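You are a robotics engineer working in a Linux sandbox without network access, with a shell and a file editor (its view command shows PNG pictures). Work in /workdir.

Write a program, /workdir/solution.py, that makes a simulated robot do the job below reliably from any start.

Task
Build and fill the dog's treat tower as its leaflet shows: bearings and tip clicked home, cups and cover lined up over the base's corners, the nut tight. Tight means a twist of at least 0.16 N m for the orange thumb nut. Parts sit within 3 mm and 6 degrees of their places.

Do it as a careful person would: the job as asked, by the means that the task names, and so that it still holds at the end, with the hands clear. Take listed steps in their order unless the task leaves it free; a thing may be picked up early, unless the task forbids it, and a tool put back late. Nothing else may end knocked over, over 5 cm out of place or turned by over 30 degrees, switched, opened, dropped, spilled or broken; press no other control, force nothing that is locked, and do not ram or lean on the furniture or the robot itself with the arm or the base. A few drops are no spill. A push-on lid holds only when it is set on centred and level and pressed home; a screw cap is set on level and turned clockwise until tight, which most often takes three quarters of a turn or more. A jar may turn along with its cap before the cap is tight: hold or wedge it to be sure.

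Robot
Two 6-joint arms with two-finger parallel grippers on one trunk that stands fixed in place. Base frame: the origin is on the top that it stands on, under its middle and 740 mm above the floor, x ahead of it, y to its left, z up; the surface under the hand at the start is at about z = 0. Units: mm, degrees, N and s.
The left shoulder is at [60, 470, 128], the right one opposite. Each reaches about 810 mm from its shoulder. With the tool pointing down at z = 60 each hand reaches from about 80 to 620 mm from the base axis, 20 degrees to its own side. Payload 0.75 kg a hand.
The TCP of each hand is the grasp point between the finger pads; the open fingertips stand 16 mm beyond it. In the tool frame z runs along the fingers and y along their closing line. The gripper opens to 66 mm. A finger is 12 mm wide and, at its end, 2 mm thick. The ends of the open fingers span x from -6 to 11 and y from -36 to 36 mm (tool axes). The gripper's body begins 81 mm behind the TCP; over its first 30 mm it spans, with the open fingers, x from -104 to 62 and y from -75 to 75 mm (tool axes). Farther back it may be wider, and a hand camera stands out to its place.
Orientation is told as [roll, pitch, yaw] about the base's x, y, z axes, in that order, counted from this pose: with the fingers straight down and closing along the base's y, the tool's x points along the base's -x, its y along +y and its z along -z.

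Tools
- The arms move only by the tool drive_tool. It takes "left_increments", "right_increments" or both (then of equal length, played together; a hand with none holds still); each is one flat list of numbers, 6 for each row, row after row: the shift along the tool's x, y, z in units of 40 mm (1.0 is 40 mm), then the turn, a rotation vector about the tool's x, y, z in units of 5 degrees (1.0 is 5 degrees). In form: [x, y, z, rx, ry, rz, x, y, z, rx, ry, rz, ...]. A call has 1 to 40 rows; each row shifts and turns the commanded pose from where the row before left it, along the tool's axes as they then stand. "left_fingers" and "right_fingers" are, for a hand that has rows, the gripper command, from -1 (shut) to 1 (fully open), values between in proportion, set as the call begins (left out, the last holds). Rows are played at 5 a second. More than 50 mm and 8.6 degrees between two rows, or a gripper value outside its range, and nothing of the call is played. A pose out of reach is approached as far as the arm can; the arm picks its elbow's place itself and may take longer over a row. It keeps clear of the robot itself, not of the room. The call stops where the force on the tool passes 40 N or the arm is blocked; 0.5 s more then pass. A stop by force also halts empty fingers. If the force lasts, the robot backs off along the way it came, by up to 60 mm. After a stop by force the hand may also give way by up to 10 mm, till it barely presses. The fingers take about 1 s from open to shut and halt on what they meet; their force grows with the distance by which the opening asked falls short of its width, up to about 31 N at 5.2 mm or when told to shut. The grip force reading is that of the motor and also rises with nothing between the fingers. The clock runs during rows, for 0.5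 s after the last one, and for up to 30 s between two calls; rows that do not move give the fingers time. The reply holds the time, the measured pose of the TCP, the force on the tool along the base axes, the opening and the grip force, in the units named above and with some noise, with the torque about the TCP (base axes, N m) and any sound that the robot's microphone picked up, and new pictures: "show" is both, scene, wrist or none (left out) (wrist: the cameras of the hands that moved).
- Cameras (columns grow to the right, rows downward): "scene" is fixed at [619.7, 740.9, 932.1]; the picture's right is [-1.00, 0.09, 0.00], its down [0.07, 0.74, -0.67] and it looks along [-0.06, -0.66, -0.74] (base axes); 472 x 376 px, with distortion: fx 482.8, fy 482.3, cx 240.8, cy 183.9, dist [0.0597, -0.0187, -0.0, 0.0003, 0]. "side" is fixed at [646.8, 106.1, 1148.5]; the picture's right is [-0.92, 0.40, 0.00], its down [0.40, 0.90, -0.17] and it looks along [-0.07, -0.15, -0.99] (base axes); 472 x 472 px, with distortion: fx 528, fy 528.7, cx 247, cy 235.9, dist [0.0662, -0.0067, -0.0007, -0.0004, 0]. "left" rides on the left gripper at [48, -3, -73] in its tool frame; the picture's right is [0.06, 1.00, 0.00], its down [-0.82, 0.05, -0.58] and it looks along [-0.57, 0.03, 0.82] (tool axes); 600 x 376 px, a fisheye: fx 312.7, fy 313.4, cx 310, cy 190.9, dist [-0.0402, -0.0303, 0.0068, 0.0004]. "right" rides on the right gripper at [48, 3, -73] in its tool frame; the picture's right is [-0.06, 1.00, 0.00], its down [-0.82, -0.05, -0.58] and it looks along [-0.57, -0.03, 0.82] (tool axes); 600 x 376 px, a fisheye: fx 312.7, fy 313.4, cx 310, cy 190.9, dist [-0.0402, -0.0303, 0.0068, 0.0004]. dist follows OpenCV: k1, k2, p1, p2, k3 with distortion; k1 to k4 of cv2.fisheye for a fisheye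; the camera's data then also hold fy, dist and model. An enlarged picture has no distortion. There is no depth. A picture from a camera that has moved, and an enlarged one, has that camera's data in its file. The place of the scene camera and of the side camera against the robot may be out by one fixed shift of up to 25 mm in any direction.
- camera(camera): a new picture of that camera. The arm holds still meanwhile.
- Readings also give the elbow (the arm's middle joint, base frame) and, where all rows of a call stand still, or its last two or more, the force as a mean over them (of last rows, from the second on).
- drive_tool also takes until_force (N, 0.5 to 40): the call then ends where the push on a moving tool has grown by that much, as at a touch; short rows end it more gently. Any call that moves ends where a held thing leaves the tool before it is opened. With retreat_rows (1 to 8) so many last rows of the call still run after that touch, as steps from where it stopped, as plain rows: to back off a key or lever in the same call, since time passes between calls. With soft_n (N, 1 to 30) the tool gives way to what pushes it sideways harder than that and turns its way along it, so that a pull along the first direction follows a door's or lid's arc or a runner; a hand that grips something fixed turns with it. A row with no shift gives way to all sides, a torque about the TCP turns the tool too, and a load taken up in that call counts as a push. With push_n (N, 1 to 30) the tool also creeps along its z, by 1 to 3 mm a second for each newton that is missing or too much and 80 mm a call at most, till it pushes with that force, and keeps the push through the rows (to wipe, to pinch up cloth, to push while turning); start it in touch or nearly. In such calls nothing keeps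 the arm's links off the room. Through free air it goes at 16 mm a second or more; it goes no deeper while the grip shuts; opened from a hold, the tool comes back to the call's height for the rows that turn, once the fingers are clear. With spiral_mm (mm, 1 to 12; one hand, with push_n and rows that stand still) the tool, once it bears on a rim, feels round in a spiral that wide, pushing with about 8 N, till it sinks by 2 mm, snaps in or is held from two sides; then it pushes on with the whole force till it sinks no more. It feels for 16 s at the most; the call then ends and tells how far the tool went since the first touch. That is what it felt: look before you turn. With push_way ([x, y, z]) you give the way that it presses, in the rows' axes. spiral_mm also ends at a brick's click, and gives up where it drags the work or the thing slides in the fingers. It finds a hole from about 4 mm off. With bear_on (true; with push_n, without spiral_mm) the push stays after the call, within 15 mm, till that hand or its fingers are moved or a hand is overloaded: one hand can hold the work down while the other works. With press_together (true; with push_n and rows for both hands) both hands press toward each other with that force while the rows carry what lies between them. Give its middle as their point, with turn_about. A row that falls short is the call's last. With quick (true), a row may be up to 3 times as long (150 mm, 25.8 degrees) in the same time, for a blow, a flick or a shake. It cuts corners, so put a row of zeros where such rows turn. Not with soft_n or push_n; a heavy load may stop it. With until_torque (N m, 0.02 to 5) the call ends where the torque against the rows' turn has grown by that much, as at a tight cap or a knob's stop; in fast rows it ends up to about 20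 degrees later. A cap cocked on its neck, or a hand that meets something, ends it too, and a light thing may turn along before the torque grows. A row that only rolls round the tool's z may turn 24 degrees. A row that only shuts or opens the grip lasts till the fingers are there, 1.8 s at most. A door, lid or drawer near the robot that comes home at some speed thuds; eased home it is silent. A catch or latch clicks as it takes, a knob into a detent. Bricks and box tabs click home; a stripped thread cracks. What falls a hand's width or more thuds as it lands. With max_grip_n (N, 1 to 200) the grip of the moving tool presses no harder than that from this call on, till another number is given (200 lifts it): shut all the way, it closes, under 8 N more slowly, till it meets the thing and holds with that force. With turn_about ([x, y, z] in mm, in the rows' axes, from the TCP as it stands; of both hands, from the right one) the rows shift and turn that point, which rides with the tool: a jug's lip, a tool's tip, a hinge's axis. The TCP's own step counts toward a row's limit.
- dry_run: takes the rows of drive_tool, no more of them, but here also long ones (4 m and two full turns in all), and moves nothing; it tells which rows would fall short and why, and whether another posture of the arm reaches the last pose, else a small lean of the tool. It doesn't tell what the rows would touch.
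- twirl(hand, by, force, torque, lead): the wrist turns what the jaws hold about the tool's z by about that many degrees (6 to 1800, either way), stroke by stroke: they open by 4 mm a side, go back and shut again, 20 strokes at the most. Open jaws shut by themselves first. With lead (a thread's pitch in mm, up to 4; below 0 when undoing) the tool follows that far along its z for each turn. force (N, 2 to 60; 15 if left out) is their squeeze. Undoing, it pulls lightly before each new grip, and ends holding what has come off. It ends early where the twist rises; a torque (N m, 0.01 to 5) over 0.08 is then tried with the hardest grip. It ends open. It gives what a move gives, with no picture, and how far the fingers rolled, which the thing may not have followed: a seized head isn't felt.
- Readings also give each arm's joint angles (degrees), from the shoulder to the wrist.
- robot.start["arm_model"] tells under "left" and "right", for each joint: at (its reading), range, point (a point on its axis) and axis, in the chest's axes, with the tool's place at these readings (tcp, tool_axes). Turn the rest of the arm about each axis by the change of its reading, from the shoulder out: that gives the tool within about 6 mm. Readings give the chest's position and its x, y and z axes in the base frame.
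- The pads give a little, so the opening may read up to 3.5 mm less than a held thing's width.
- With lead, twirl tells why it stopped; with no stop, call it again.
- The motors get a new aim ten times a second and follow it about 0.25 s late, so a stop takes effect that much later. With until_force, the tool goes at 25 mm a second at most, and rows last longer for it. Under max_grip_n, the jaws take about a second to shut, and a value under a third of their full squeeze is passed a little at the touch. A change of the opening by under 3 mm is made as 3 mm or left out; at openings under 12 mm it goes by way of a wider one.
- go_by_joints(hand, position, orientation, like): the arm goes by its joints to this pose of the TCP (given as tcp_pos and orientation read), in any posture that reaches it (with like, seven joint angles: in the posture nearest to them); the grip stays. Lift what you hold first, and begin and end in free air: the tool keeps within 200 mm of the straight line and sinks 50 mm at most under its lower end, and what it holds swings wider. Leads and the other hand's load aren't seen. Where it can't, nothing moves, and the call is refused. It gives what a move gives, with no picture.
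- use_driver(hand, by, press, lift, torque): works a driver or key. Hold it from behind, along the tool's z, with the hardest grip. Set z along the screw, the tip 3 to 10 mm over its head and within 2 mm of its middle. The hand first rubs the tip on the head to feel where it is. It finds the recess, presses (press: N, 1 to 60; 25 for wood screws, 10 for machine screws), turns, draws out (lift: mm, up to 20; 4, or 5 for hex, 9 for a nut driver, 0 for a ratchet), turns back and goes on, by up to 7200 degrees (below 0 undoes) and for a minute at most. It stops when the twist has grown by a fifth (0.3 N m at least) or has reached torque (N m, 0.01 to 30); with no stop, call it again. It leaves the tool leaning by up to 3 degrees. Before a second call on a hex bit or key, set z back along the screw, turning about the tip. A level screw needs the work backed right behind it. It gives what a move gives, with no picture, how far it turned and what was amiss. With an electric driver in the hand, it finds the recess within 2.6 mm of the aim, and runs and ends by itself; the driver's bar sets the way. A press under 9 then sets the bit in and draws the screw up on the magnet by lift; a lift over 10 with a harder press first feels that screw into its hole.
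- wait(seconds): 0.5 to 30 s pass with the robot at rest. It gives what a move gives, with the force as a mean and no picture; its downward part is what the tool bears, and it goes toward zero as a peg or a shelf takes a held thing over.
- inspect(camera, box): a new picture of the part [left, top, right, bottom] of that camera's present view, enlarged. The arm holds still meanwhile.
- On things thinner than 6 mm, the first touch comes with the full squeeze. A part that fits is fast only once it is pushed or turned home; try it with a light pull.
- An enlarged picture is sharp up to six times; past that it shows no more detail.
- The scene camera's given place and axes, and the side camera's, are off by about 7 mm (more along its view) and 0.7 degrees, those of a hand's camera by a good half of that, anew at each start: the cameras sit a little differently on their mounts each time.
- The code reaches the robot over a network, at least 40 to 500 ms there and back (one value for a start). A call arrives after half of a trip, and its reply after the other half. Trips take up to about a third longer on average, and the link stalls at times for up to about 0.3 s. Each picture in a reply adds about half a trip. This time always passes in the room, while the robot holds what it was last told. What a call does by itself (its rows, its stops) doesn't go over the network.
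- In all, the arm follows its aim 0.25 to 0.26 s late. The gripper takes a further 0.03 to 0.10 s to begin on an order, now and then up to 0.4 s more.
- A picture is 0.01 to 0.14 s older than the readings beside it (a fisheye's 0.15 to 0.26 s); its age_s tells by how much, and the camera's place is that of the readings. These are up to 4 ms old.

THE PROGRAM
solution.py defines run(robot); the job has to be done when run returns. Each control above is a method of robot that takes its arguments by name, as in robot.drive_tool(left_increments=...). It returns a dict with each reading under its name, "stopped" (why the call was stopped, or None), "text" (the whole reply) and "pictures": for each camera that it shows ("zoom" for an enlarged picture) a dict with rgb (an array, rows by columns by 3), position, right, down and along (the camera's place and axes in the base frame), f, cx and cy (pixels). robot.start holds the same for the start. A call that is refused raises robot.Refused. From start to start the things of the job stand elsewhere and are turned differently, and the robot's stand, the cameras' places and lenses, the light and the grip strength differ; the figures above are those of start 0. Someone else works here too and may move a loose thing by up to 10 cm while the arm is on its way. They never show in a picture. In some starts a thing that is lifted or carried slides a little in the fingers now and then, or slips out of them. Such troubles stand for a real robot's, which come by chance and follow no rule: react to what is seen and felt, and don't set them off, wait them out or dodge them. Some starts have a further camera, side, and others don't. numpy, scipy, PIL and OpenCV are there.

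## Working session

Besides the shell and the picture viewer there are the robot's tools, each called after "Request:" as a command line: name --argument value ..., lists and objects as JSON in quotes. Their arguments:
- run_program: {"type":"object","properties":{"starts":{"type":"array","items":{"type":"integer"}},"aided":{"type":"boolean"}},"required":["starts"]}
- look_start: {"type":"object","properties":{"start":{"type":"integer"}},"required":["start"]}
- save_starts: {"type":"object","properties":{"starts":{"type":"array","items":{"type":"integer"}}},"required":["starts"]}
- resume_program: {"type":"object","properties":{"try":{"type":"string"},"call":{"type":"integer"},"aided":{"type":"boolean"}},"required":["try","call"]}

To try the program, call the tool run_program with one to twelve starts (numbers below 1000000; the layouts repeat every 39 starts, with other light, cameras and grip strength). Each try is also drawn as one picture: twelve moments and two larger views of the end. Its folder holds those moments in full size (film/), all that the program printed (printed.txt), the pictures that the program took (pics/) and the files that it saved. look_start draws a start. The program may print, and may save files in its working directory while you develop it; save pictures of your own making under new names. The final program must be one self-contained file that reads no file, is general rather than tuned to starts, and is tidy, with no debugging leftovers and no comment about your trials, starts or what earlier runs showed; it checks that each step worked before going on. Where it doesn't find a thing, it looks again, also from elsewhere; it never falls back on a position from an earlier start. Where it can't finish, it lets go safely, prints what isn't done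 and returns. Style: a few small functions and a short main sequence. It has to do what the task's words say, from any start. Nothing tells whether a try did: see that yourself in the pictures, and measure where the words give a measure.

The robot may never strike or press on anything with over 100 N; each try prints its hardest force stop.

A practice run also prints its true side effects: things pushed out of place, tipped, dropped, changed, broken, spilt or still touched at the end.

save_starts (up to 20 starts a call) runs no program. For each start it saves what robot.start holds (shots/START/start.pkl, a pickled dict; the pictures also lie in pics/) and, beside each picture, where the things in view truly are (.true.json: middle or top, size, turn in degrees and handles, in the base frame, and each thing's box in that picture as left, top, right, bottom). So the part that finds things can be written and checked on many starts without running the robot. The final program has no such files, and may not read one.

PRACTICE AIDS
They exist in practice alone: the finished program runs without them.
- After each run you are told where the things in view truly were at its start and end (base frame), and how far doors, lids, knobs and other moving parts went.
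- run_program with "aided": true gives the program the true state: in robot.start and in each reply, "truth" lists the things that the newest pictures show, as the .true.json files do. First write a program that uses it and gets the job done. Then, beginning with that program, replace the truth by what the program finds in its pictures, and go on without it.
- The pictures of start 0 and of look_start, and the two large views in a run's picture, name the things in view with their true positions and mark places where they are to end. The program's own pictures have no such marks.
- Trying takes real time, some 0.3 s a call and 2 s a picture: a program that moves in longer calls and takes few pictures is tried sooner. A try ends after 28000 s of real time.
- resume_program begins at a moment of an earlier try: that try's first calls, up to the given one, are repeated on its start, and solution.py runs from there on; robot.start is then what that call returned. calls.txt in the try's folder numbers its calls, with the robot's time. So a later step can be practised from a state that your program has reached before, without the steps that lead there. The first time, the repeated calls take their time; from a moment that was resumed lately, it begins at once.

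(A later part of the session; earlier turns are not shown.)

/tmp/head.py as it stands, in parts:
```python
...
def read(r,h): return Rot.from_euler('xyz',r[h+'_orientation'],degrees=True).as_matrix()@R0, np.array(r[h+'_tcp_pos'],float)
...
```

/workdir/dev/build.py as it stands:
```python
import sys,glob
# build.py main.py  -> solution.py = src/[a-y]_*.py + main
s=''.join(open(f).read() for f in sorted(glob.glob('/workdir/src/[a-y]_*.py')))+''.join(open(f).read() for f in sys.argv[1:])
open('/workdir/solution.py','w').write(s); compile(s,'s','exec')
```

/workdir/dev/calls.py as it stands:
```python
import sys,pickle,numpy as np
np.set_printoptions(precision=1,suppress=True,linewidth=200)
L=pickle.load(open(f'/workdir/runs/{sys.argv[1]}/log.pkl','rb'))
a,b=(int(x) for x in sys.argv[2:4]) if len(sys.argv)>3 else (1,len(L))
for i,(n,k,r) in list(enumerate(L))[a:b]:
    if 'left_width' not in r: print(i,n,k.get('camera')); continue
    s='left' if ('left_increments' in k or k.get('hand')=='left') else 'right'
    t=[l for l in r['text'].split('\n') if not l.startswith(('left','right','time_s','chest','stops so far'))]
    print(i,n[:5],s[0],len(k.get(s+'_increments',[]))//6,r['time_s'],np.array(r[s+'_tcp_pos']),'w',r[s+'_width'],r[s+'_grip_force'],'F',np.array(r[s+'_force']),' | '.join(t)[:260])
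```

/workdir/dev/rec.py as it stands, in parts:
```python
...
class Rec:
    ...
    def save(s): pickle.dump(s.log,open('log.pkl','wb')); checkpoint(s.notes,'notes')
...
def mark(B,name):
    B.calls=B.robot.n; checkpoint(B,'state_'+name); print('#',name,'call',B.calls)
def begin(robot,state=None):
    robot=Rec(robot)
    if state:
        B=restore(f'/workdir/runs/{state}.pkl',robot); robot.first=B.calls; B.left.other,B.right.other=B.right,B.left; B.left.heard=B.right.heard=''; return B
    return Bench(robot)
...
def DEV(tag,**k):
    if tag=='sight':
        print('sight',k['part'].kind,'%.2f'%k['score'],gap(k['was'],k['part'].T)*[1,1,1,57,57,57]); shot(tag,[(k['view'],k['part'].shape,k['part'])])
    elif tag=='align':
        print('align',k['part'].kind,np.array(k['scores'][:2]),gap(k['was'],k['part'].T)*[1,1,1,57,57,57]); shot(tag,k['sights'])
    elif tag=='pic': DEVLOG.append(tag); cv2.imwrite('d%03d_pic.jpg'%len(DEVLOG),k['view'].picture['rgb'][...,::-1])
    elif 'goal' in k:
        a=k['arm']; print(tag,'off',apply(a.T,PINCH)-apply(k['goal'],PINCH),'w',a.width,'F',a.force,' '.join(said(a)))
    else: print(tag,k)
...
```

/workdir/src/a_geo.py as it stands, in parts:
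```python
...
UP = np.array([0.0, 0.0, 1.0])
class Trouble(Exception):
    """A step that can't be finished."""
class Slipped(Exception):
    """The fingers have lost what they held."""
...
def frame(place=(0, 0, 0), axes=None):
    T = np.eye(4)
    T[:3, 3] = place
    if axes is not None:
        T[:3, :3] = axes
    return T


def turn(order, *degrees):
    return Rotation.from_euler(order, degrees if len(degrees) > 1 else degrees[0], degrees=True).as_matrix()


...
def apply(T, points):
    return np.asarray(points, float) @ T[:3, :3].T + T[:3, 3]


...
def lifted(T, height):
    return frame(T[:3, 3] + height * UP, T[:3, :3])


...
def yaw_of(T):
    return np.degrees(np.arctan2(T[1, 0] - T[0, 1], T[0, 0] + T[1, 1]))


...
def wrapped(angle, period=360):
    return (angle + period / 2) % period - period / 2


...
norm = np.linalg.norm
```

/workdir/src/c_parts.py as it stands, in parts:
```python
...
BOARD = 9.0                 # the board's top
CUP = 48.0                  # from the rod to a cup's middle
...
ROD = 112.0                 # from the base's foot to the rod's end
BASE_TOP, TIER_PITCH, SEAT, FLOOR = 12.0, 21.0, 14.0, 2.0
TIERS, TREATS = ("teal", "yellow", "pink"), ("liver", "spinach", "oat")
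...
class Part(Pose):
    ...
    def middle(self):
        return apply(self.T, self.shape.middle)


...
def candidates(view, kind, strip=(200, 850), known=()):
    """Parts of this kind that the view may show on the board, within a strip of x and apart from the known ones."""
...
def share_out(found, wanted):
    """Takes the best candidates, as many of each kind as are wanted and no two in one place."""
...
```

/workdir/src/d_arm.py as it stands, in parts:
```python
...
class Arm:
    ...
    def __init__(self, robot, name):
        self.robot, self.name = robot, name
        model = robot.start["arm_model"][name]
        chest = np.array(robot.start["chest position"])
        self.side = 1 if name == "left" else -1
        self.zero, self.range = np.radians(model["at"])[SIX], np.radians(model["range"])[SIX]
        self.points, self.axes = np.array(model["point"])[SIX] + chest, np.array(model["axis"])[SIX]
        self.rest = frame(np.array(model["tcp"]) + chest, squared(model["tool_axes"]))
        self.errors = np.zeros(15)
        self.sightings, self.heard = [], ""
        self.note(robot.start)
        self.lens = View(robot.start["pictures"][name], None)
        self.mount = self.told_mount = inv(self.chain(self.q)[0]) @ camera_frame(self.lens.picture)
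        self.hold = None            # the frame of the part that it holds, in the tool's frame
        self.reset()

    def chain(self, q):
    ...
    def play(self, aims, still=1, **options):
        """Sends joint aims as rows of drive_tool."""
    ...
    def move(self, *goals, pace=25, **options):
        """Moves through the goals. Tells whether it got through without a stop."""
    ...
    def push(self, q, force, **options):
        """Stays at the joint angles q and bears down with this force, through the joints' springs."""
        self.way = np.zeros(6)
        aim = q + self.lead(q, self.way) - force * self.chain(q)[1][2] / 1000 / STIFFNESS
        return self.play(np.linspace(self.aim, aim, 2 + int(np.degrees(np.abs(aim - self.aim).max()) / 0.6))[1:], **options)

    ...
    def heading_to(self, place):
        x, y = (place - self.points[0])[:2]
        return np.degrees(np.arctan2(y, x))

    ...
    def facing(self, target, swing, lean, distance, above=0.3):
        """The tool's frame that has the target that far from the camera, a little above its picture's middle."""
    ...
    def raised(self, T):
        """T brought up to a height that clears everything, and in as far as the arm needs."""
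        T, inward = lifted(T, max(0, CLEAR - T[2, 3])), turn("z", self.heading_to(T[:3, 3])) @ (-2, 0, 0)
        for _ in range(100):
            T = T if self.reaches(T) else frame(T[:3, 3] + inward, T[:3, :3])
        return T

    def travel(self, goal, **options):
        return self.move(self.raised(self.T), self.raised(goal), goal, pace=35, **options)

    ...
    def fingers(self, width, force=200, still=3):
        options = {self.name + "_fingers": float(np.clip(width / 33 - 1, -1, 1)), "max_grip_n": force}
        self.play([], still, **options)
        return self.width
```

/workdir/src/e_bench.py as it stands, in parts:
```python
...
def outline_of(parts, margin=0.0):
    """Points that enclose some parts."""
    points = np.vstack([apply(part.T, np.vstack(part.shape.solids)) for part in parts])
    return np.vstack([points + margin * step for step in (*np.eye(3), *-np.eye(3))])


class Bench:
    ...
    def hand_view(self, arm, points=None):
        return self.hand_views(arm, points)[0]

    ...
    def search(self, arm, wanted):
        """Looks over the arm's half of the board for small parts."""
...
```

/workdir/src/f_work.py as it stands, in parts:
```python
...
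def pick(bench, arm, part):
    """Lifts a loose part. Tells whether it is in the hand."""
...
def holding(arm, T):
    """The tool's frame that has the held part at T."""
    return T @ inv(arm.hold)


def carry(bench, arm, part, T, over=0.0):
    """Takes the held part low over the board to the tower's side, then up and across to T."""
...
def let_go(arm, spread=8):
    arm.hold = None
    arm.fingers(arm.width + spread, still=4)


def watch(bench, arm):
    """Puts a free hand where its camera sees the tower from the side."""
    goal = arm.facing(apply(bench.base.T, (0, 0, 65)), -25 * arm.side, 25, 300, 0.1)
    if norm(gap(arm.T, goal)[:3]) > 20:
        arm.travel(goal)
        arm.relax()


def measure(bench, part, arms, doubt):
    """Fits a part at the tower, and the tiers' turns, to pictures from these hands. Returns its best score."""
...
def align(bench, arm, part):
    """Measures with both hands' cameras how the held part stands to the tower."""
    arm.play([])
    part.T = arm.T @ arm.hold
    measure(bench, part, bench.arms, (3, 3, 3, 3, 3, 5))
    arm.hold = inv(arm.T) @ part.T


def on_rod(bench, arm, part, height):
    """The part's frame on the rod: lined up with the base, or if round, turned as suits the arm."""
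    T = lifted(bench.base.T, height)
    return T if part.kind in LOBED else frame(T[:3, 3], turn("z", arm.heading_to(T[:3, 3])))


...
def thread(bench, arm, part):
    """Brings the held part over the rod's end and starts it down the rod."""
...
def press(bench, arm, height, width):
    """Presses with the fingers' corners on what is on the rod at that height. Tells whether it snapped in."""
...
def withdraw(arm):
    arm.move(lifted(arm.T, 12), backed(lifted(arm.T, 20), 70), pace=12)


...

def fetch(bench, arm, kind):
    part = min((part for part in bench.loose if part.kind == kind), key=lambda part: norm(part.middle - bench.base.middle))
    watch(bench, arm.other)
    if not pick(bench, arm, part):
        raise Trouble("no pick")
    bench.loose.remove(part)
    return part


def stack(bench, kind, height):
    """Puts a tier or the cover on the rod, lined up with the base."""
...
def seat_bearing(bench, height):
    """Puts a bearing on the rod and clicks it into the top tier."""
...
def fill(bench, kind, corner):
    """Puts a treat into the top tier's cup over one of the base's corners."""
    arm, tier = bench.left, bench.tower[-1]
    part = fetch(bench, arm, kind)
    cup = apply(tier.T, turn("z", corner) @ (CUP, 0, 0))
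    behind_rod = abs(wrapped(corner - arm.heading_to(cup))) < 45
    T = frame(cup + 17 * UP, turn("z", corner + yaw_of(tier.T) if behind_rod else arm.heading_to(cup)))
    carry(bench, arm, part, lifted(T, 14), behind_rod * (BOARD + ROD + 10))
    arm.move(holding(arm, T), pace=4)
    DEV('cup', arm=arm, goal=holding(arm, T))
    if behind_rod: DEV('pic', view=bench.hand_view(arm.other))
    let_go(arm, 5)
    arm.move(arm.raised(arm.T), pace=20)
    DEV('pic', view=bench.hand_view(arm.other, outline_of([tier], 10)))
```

Request:
resume_program --try "021_start4" --call 83

```text
start 4: the program ran to its end; ended at 277 s after 79 calls; force stops 0; side effects: none; picture: runs/023_start4/film.png
truly, at the start (base frame, mm): cup tier middle [601.0, -170.0, 19.0], turned 90.0 degrees; liver treat middle [625.0, 195.0, 17.0], turned 90.0 degrees; liver treat middle [570.0, 255.0, 17.0], turned 140.0 degrees; liver treat middle [515.0, 315.0, 17.0], turned -170.0 degrees; cup tier middle [455.0, -315.0, 19.0], turned 90.0 degrees; spinach treat middle [570.0, 195.0, 17.0], turned 115.0 degrees; spinach treat middle [515.0, 255.0, 17.0], turned 165.0 degrees; spinach treat middle [625.0, 315.0, 17.0], turned -145.0 degrees; cup tier middle [601.0, -315.0, 19.0], turned 90.0 degrees; oat treat middle [515.0, 195.0, 17.0], turned 140.0 degrees; oat treat middle [625.0, 255.0, 17.0], turned -170.0 degrees; oat treat middle [570.0, 315.0, 17.0], turned -120.0 degrees; treat tower cover middle [455.0, -170.0, 17.0], turned 90.0 degrees; skate bearing middle [430.0, 180.0, 19.0], turned 90.0 degrees; skate bearing middle [430.0, 240.0, 19.0], turned 90.0 degrees; skate bearing middle [430.0, 300.0, 19.0], turned 90.0 degrees
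truly, at the end (base frame, mm): cup tier middle [493.0, -10.0, 31.0], turned 90.0 degrees; liver treat middle [532.0, -51.0, 32.0], turned 56.0 degrees; liver treat middle [527.0, 33.0, 32.0], turned 139.0 degrees; liver treat middle [455.0, -9.0, 32.0], turned -165.0 degrees; cup tier middle [455.0, -315.0, 19.0], turned 90.0 degrees; spinach treat middle [570.0, 195.0, 17.0], turned 115.0 degrees; spinach treat middle [515.0, 255.0, 17.0], turned 165.0 degrees; spinach treat middle [625.0, 315.0, 17.0], turned -145.0 degrees; cup tier middle [601.0, -315.0, 19.0], turned 90.0 degrees; oat treat middle [515.0, 195.0, 17.0], turned 140.0 degrees; oat treat middle [625.0, 255.0, 17.0], turned -170.0 degrees; oat treat middle [570.0, 315.0, 17.0], turned -120.0 degrees; treat tower cover middle [455.0, -170.0, 17.0], turned 90.0 degrees; skate bearing middle [505.0, -10.0, 39.0], turned 117.0 degrees; skate bearing middle [430.0, 240.0, 19.0], turned 90.0 degrees; skate bearing middle [430.0, 300.0, 19.0], turned 90.0 degrees
sight bearing 1.00 [-0.81  0.77  1.37  0.    0.    0.  ]
down off [-0.21 -0.22  0.52] w 36.0 F [0.4 1.2 1.2] 
shut off [-0.66  0.38 -0.93] w 20.8 F [-1.9  2.5  3.5] 
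align bearing [0.47 1.  ] [-0.09 -0.26 -0.52  0.55  0.41  0.  ]
peck off [-0.33 -0.12 -1.04] w 20.8 F [-0.2 -0.2  0.9] 
align bearing [0.49 1.  ] [-0.34 -0.39 -0.78 -0.37  0.28 -0.  ]
touch off [0.26 0.57 1.94] w 11.8 F [-1.9  1.6  3.9] 
push12 off [-0.03  0.91  1.43] w 11.8 F [ 3.3 -3.8 11.8] 
push18 off [-0.24  1.06  1.04] w 11.8 F [ 4.6 -4.9 16.4] 
push24 off [-0.35  1.56  0.02] w 11.8 F [ 4.4 -6.1 22.8] heard: snap
snap True
align bearing [0.84 0.84] [0.04 0.08 0.04 0.   0.   0.  ]
# bearing0 call 125
sight liver 0.60 [1.61 1.14 3.26 0.   0.   0.  ]
down off [-0.58  0.65 -1.94] w 35.8 F [-2.1  1.1  0.4] 
shut off [ 0.03  0.8  -2.04] w 21.5 F [-0.7  0.7  4.2] 
cup off [-0.39 -1.45  4.  ] w 21.4 F [-0.7  0.8  6. ] 
# liver-60 call 138
sight liver 0.43 [2.86 0.22 3.15 0.   0.   0.  ]
down off [0.54 0.56 0.16] w 36.4 F [0.1 0.2 0.7] 
shut off [-0.54  1.75 -2.6 ] w 21.8 F [-2.   2.1  1.8] 
cup off [-0.56  0.49 -2.57] w 21.7 F [ 0.  -0.6  1.6] 
# liver60 call 150
sight liver 0.50 [ 2.35 -0.8   2.88  0.    0.    0.  ]
down off [0.7  0.89 0.94] w 35.7 F [-0.5  0.4  1.6] 
shut off [ 0.06  1.51 -1.08] w 21.4 F [-1.7  0.2  2.9] 
cup off [-0.66 -0.09 -0.85] w 21.4 F [-0.6  0.6  1.5] 
# liver180 call 162
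```

```bash
cd /workdir
ls runs/023_start4; cd runs/023_start4 && python3 -c "
import cv2,numpy as np,glob
f=sorted(glob.glob('d*_pic.jpg')); a=cv2.imread(f[0]); b=cv2.resize(cv2.imread(f[-1]),(376,376)); c=cv2.resize(cv2.imread(sorted(glob.glob('d*_sight.jpg'))[2]),(376,376))
cv2.imwrite('/tmp/a.png',np.hstack([a[::-1,::-1],b[::-1,::-1],c[::-1,::-1]]))"
```

```text
calls.txt
d001_sight.jpg
d002_align.jpg
d003_align.jpg
d004_align.jpg
d005_sight.jpg
d006_pic.jpg
d007_pic.jpg
d008_sight.jpg
d009_pic.jpg
d010_sight.jpg
d011_pic.jpg
film
film.png
log.pkl
notes.pkl
pics
printed.txt
solution.py
state_bearing0.pkl
state_liver-60.pkl
state_liver180.pkl
state_liver60.pkl
```

View /tmp/a.png

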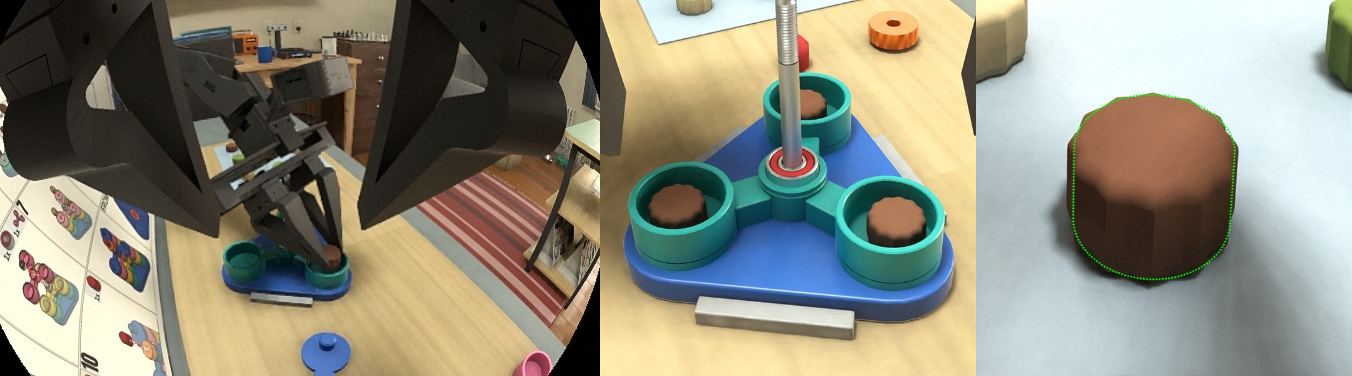

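```bash
cd /workdir && python3 - <<'E'
p='src/f_work.py'; s=open(p).read()
def rep(a,b):
    global s
    assert s.count(a)==1,(s.count(a),a); s=s.replace(a,b)
rep('''    T = frame(cup + 17 * UP, turn''','''    cup[2] = max(cup[2] + 17, behind_rod * (BOARD + ROD - 76))
    T = frame(cup, turn''')
rep('''    if behind_rod: DEV('pic', view=bench.hand_view(arm.other))
''','')
rep('''    arm, tier = bench.left, bench.tower[-1]
''','''    arm, tier = bench.left, bench.tower[-1]
''')
open(p,'w').write(s)
p='src/d_arm.py'; s=open(p).read()
rep('''        self.play([], still, **options)
        return self.width''','''        self.push(self.q, 0, still=still, **options)
        return self.width''')
open(p,'w').write(s)
p='src/c_parts.py'; s=open(p).read()
rep("12.0, 21.0, 14.0, 2.0","12.0, 21.0, 14.0, 4.5")
open(p,'w').write(s)
E
cat > dev/x6.py <<'E'
def run(robot):
    B=begin(robot,'023_start4/state_liver180')
    try:
        for level,(tier,treat) in enumerate(zip(TIERS,TREATS)):
            if level==0: continue
            h=BASE_TOP+level*TIER_PITCH
            stack(B,tier,h); mark(B,tier)
            seat_bearing(B,h+SEAT); mark(B,'bearing%d'%level)
            for c in (-60,60,180): fill(B,treat,c); mark(B,treat+str(c))
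        stack(B,'cover',BASE_TOP+3*TIER_PITCH); mark(B,'cover')
    finally: B.robot.save()
E
python3 dev/build.py dev/rec.py dev/x6.py
```

```text
(no output)
```

Request:
resume_program --try "023_start4" --call 162

```text
start 4: the program crashed; ended at 296 s after 11 calls; force stops 0; side effects: none; picture: runs/024_start4/film.png
truly, at the start (base frame, mm): cup tier middle [601.0, -170.0, 19.0], turned 90.0 degrees; liver treat middle [625.0, 195.0, 17.0], turned 90.0 degrees; liver treat middle [570.0, 255.0, 17.0], turned 140.0 degrees; liver treat middle [515.0, 315.0, 17.0], turned -170.0 degrees; cup tier middle [455.0, -315.0, 19.0], turned 90.0 degrees; spinach treat middle [570.0, 195.0, 17.0], turned 115.0 degrees; spinach treat middle [515.0, 255.0, 17.0], turned 165.0 degrees; spinach treat middle [625.0, 315.0, 17.0], turned -145.0 degrees; cup tier middle [601.0, -315.0, 19.0], turned 90.0 degrees; oat treat middle [515.0, 195.0, 17.0], turned 140.0 degrees; oat treat middle [625.0, 255.0, 17.0], turned -170.0 degrees; oat treat middle [570.0, 315.0, 17.0], turned -120.0 degrees; treat tower cover middle [455.0, -170.0, 17.0], turned 90.0 degrees; skate bearing middle [430.0, 180.0, 19.0], turned 90.0 degrees; skate bearing middle [430.0, 240.0, 19.0], turned 90.0 degrees; skate bearing middle [430.0, 300.0, 19.0], turned 90.0 degrees
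truly, at the end (base frame, mm): cup tier middle [493.0, -9.0, 31.0], turned 90.0 degrees; liver treat middle [532.0, -54.0, 32.0], turned 60.0 degrees; liver treat middle [526.0, 33.0, 32.0], turned 139.0 degrees; liver treat middle [454.0, -8.0, 32.0], turned -159.0 degrees; cup tier middle [454.0, -315.0, 19.0], turned 90.0 degrees; spinach treat middle [570.0, 195.0, 17.0], turned 115.0 degrees; spinach treat middle [515.0, 255.0, 17.0], turned 165.0 degrees; spinach treat middle [625.0, 315.0, 17.0], turned -145.0 degrees; cup tier middle [601.0, -315.0, 19.0], turned 90.0 degrees; oat treat middle [515.0, 195.0, 17.0], turned 140.0 degrees; oat treat middle [625.0, 255.0, 17.0], turned -170.0 degrees; oat treat middle [570.0, 315.0, 17.0], turned -120.0 degrees; treat tower cover middle [455.0, -170.0, 17.0], turned 90.0 degrees; skate bearing middle [505.0, -9.0, 39.0], turned 118.0 degrees; skate bearing middle [430.0, 240.0, 19.0], turned 90.0 degrees; skate bearing middle [430.0, 300.0, 19.0], turned 90.0 degrees
sight yellow 0.54 [-0.37 -0.35  0.32  0.    0.   -0.19]
down off [0.79 0.56 1.03] w 55.7 F [1.1 0.3 1.7] 
shut off [0.73 0.96 1.17] w 40.7 F [-1.8  0.3 -0.8] 
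Traceback (most recent call last):
  File "solution.py", line 1033, in run
    stack(B,tier,h); mark(B,tier)
    ~~~~~^^^^^^^^^^
  File "solution.py", line 921, in stack
    part = fetch(bench, arm, kind)
  File "solution.py", line 912, in fetch
    if not pick(bench, arm, part):
           ~~~~^^^^^^^^^^^^^^^^^^
  File "solution.py", line 804, in pick
    arm.move(lifted(arm.T, LOW - part.T[2, 3]), pace=8)
    ~~~~~~~~^^^^^^^^^^^^^^^^^^^^^^^^^^^^^^^^^^^^^^^^^^^
  File "solution.py", line 1021, in _logged
    q0=self.q.copy(); r=_move(self,*goals,**k)
                        ~~~~~^^^^^^^^^^^^^^^^^
  File "solution.py", line 587, in move
    return self.play(aims, **options)
           ~~~~~~~~~^^^^^^^^^^^^^^^^^
  File "solution.py", line 559, in play
    raise Slipped
<run_path>.Slipped
```

```bash
cd /workdir && python3 dev/calls.py 024_start4
```

```text
1 drive l 12 280.7 [449.3 152.4 207.9] w 26.5 0.1 F [ 1.6 -0.8 -0.9] 
2 drive l 3 282.0 [449.4 152.9 207.9] w 26.5 0.1 F [-2.   1.7 -2.6] 
3 drive r 2 283.1 [ 449.5 -165.5  199. ] w 55.7 0.1 F [-2.8 -1.6 -2.5] 
4 drive r 14 286.5 [ 419.4 -314.7   67.7] w 55.7 0.1 F [ 1.5 -0.1  1. ] 
5 go_by r 0 287.3 [ 419.3 -314.9   67.5] w 55.7 0.1 F [-0.3  0.   0.1] 
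6 inspect right
7 drive r 11 290.5 [ 419.5 -312.    28.2] w 55.7 0.0 F [1.1 0.3 1.7] 
8 drive r 8 292.8 [ 419.5 -311.7   28.3] w 40.7 27.8 F [-1.8  0.3 -0.8] 
9 drive r 6 294.5 [ 420.6 -313.1   56.7] w 1.5 0.1 F [ 1.7  0.4 -2.6] stopped in row 6 (right hand): the held thing left the tool; the commanded pose is now the measured one
10 go_by l 0 295.3 [449.  152.7 209.4] w 26.5 0.2 F [-1.9 -0.3 -1.2] 
11 go_by r 0 296.2 [ 420.3 -312.2   57.1] w 0.0 20.0 F [ 0.3 -0.8 -0.2] 
```

```bash
cd /workdir && python3 - <<'E'
p='src/f_work.py'; s=open(p).read()
def rep(a,b):
    global s
    assert s.count(a)==1,(s.count(a),a); s=s.replace(a,b)
a=s.index("def fetch("); 
s=s[:a]+'''def relocate(bench, arm, part):
    """Looks for a part round where it was last known, then all over the board."""
    known = [each for each in bench.loose + bench.tower if each is not part]
    arm.travel(arm.facing(np.r_[part.middle[:2], BOARD], 0, 8, 250), still=2)
    view = bench.hand_view(arm)
    found = share_out(candidates(view, part.kind, bench.strip, known), [part.kind])
    DEV('pic', view=view)
    bench.loose.remove(part)
    found = found or bench.search(arm, [part.kind])
    if not found:
        raise Trouble(f"the {part.kind} part is not to be found")
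    DEV('found', at=found[0].T[:3, 3], score=found[0].score)
    bench.loose += found


def deliver(bench, arm, kind, put, *where):
    """Fetches a part of this kind and has it put in its place, over again if it is missed or slips."""
    for _ in range(6):
        part = min((part for part in bench.loose if part.kind == kind), key=lambda part: norm(part.middle - bench.base.middle))
        watch(bench, arm.other)
        try:
            if pick(bench, arm, part):
                put(bench, arm, part, *where)
                bench.loose.remove(part)
                return
        except Slipped as slip:
            part.T = slip.args[0]
            DEV('SLIP', kind=kind, at=part.T[:3, 3] - bench.base.T[:3, 3])
        relocate(bench, arm, part)
    raise Trouble(f"the {kind} part can't be brought to the tower")


def stack(bench, arm, part, height):
    """Puts a tier or the cover on the rod, lined up with the base."""
    thread(bench, arm, part)
    arm.move(holding(arm, on_rod(bench, arm, part, height + 7)), pace=5)
    align(bench, arm, part)
    arm.move(holding(arm, on_rod(bench, arm, part, height - 1)), pace=3)
    let_go(arm)
    withdraw(arm)
    watch(bench, arm)
    part.T = on_rod(bench, arm, part, height)
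    bench.tower.append(part)
    measure(bench, part, bench.arms, (1, 1, 2, 1, 1, 5))


def seat_bearing(bench, arm, part, height):
    """Puts a bearing on the rod and clicks it into the top tier."""
    thread(bench, arm, part)
    arm.heard = ""
    arm.move(holding(arm, on_rod(bench, arm, part, height + 4)), pace=5)
    let_go(arm, 5)
    print("snap", press(bench, arm, height + 7, 12))
    withdraw(arm)
    part.T = on_rod(bench, arm, part, height)
    measure(bench, part, bench.arms, (0.3, 0.3, 2, 0, 0, 0))


def fill(bench, arm, part, corner):
    """Puts a treat into the top tier's cup over one of the base's corners."""
    tier = bench.tower[-1]
    cup = apply(tier.T, turn("z", corner) @ (CUP, 0, 0))
    behind_rod = abs(wrapped(corner - arm.heading_to(cup))) < 45
    cup[2] = max(cup[2] + 17, behind_rod * (BOARD + ROD - 76))
    T = frame(cup, turn("z", corner + yaw_of(tier.T) if behind_rod else arm.heading_to(cup)))
    carry(bench, arm, part, lifted(T, 14), behind_rod * (BOARD + ROD + 10))
    arm.move(holding(arm, T), pace=4)
    DEV('cup', arm=arm, goal=holding(arm, T))
    let_go(arm, 5)
    arm.move(arm.raised(arm.T), pace=20)
    DEV('pic', view=bench.hand_view(arm.other, outline_of([tier], 10)))
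'''
open(p,'w').write(s)
p='src/d_arm.py'; s=open(p).read()
rep('''                self.hold = None
                raise Slipped
''','''                lost, self.hold = self.T @ self.hold, None
                raise Slipped(lost)
''')
open(p,'w').write(s)
E
cat > dev/x6.py <<'E'
def run(robot):
    B=begin(robot,'023_start4/state_liver180')
    try:
        for level,(tier,treat) in enumerate(zip(TIERS,TREATS)):
            if level==0: continue
            h=BASE_TOP+level*TIER_PITCH
            deliver(B,B.right,tier,stack,h); mark(B,tier)
            deliver(B,B.left,'bearing',seat_bearing,h+SEAT); mark(B,'bearing%d'%level)
            for c in (-60,60,180): deliver(B,B.left,treat,fill,c)
            mark(B,treat)
        deliver(B,B.right,'cover',stack,BASE_TOP+3*TIER_PITCH); mark(B,'cover')
    finally: B.robot.save()
E
sed -i "s/    elif 'goal' in k:/    elif tag in ('down','shut') and norm(apply(k['arm'].T,PINCH)-apply(k['goal'],PINCH))<2.5: pass\n    elif 'goal' in k:/" dev/rec.py
python3 dev/build.py dev/rec.py dev/x6.py
```

```text
(no output)
```

Request:
resume_program --try "023_start4" --call 162

```text
start 4: the program ran to its end; ended at 712 s after 304 calls; force stops 0; side effects: none; picture: runs/025_start4/film.png
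truly, at the start (base frame, mm): cup tier middle [601.0, -170.0, 19.0], turned 90.0 degrees; liver treat middle [625.0, 195.0, 17.0], turned 90.0 degrees; liver treat middle [570.0, 255.0, 17.0], turned 140.0 degrees; liver treat middle [515.0, 315.0, 17.0], turned -170.0 degrees; cup tier middle [455.0, -315.0, 19.0], turned 90.0 degrees; spinach treat middle [570.0, 195.0, 17.0], turned 115.0 degrees; spinach treat middle [515.0, 255.0, 17.0], turned 165.0 degrees; spinach treat middle [625.0, 315.0, 17.0], turned -145.0 degrees; cup tier middle [601.0, -315.0, 19.0], turned 90.0 degrees; oat treat middle [515.0, 195.0, 17.0], turned 140.0 degrees; oat treat middle [625.0, 255.0, 17.0], turned -170.0 degrees; oat treat middle [570.0, 315.0, 17.0], turned -120.0 degrees; treat tower cover middle [455.0, -170.0, 17.0], turned 90.0 degrees; skate bearing middle [430.0, 180.0, 19.0], turned 90.0 degrees; skate bearing middle [430.0, 240.0, 19.0], turned 90.0 degrees; skate bearing middle [430.0, 300.0, 19.0], turned 90.0 degrees
truly, at the end (base frame, mm): cup tier middle [494.0, -8.0, 31.0], turned 90.0 degrees; liver treat middle [533.0, -52.0, 32.0], turned 60.0 degrees; liver treat middle [527.0, 34.0, 32.0], turned 139.0 degrees; liver treat middle [455.0, -7.0, 32.0], turned -159.0 degrees; cup tier middle [494.0, -8.0, 52.0], turned 90.0 degrees; spinach treat middle [530.0, -51.0, 53.0], turned 99.0 degrees; spinach treat middle [527.0, 32.0, 53.0], turned -180.0 degrees; spinach treat middle [457.0, -10.0, 53.0], turned -165.0 degrees; cup tier middle [494.0, -8.0, 73.0], turned 85.0 degrees; oat treat middle [527.0, -56.0, 73.0], turned 130.0 degrees; oat treat middle [532.0, 27.0, 74.0], turned 177.0 degrees; oat treat middle [458.0, -7.0, 74.0], turned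 -126.0 degrees; treat tower cover middle [494.0, -8.0, 92.0], turned 90.0 degrees; skate bearing middle [506.0, -8.0, 39.0], turned 118.0 degrees; skate bearing middle [506.0, -9.0, 60.0], turned 110.0 degrees; skate bearing middle [506.0, -9.0, 81.0], turned 101.0 degrees
 ]
align bearing [0.4 1. ] [ 0.27 -0.79 -0.9   0.96  0.44 -0.  ]
peck off [ 0.58  0.12 -1.55] w 20.9 F [0.1 0.3 0.4] 
align bearing [0.45 1.  ] [-0.4  -0.46 -0.12 -0.18  0.47 -0.  ]
touch off [ 0.65 -0.89  2.07] w 11.9 F [0.6 0.6 5.8] 
push12 off [ 0.54 -0.78  1.56] w 11.9 F [ 1.9 -2.2 12.5] 
push18 off [ 0.31 -0.55  1.17] w 11.9 F [ 2.  -2.6 17. ] 
push24 off [ 0.19 -0.47 -0.02] w 11.9 F [ 3.9 -5.1 23.8] heard: snap
snap True
align bearing [0.83 0.85] [-0.26 -0.19  0.14  0.    0.    0.  ]
# bearing1 call 260
sight spinach 0.62 [ 0.18 -0.13  3.12  0.    0.    0.  ]
cup off [-1.29  0.07 -2.51] w 21.4 F [-2.   1.8  1.3] 
sight spinach 0.54 [0.68 1.12 3.15 0.   0.   0.  ]
cup off [-0.57  0.31 -1.79] w 21.4 F [0.8 0.8 1.8] 
sight spinach 0.52 [1.27 0.31 2.93 0.   0.   0.  ]
cup off [-0.66 -0.69 -0.39] w 21.6 F [-0.3 -0.8  1.4] 
# spinach call 296
sight pink 0.58 [-0.67  0.39  0.04  0.    0.   -0.05]
align pink [0.49 0.38] [ 0.09 -1.54 -0.36  0.48 -0.07 -0.41]
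peck off [-0.16  0.12 -1.67] w 40.8 F [ 0.7 -0.3  1.5] 
align pink [0.49 0.4 ] [-0.06 -0.08 -0.59 -0.04  0.13 -0.04]
align pink [0.13 0.13] [-1.6  -2.35  0.85 -2.02  0.19 -2.18]
align pink [0.41 0.34] [ 0.05 -0.52 -0.17  0.2  -0.06 -4.97]
# pink call 342
sight bearing 1.00 [-1.64  1.23  1.54  0.    0.    0.  ]
align bearing [0.4 1. ] [-1.08 -1.9  -0.4   0.94  0.76 -0.  ]
peck off [-0.2  -0.18 -0.44] w 20.3 F [ 1.1 -0.7  1.9] 
align bearing [0.42 1.  ] [-0.28 -0.18 -0.63 -0.39  0.13  0.  ]
touch off [ 1.01 -0.29  1.9 ] w 12.3 F [0.4 1.2 4.4] 
push12 off [ 1.04 -0.27  1.41] w 12.3 F [ 2.5 -2.7 13.6] 
push18 off [0.83 0.4  1.01] w 12.3 F [-1.4  0.8 16.4] 
push24 off [1.26 0.28 0.28] w 12.3 F [ 0.3 -2.3 23.5] heard: snap
snap True
align bearing [0.83 0.84] [ 0.02 -0.45  0.13  0.    0.    0.  ]
# bearing2 call 384
sight oat 0.52 [-1.37  0.64  4.75  0.    0.    0.  ]
cup off [ 0.65 -0.47  2.31] w 21.4 F [ 1.7 -2.3  1.7] 
sight oat 0.59 [-1.44 -1.01  3.86  0.    0.    0.  ]
cup off [ 0.06 -0.47 -0.82] w 21.5 F [0.2 0.4 1.6] 
sight oat 0.54 [-0.22  1.56  4.53  0.    0.    0.  ]
cup off [ 0.01 -0.24  0.36] w 21.5 F [ 0.8 -0.3  0.9] 
# oat call 420
sight cover 0.80 [-0.56  0.14  0.97  0.    0.    0.03]
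align cover [0.51 0.55] [-0.19 -1.21 -0.94  0.26 -0.12  0.57]
peck off [ 0.19 -0.02 -1.53] w 12.6 F [1.1 3.3 2.2] 
align cover [0.5  0.56] [ 0.01 -0.2  -0.3  -0.13  0.07 -0.16]
align cover [0.52 0.56] [ 0.2  -0.95  0.08  0.2  -1.12 -0.66]
align cover [0.62 0.59] [-0.03 -0.23  0.08  0.18  0.11  0.35]
# cover call 466
```

```bash
cd /workdir; wc -l src/*.py dev/*.py
```

```text
camera/inspect replies carry NO readings. Test on ONE start first (run output ~1k tokens/start). No git: backups in bak/.
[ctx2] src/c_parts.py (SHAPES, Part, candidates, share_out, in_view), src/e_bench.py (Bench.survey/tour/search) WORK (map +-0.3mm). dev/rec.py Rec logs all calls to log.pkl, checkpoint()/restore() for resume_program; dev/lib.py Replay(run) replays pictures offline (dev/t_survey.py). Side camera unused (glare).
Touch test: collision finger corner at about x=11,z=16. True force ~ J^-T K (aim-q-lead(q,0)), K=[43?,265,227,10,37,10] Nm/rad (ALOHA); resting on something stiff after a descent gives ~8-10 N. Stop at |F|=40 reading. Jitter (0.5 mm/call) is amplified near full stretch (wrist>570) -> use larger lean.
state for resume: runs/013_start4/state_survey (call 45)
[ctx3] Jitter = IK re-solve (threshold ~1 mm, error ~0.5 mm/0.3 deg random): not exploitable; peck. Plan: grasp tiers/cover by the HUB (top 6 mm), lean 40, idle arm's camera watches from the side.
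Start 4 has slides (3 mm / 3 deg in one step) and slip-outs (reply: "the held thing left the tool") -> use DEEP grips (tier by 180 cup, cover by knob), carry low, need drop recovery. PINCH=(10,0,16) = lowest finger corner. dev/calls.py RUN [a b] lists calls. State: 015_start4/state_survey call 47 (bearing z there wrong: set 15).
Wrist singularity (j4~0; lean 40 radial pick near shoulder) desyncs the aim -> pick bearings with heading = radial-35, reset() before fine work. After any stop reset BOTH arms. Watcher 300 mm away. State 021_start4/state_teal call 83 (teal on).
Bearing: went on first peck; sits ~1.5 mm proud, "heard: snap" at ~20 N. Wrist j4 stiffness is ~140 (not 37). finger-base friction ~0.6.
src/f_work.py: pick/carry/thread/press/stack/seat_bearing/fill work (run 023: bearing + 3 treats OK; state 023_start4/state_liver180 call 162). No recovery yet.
   72 src/a_geo.py
  236 src/b_see.py
  104 src/c_parts.py
  224 src/d_arm.py
  107 src/e_bench.py
  236 src/f_work.py
    4 dev/build.py
    9 dev/calls.py
   44 dev/cam.py
   18 dev/col.py
   41 dev/dims.py
   45 dev/dims2.py
   46 dev/fing.py
   28 dev/kin.py
   52 dev/lib.py
   11 dev/m.py
   23 dev/mot.py
   15 dev/plot.py
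   65 dev/rec.py
    8 dev/t_find.py
    7 dev/t_survey.py
   32 dev/x1.py
   12 dev/x2.py
   28 dev/x3.py
   19 dev/x4.py
    6 dev/x5.py
   12 dev/x6.py
   17 dev/x7.py
 1521 total
```

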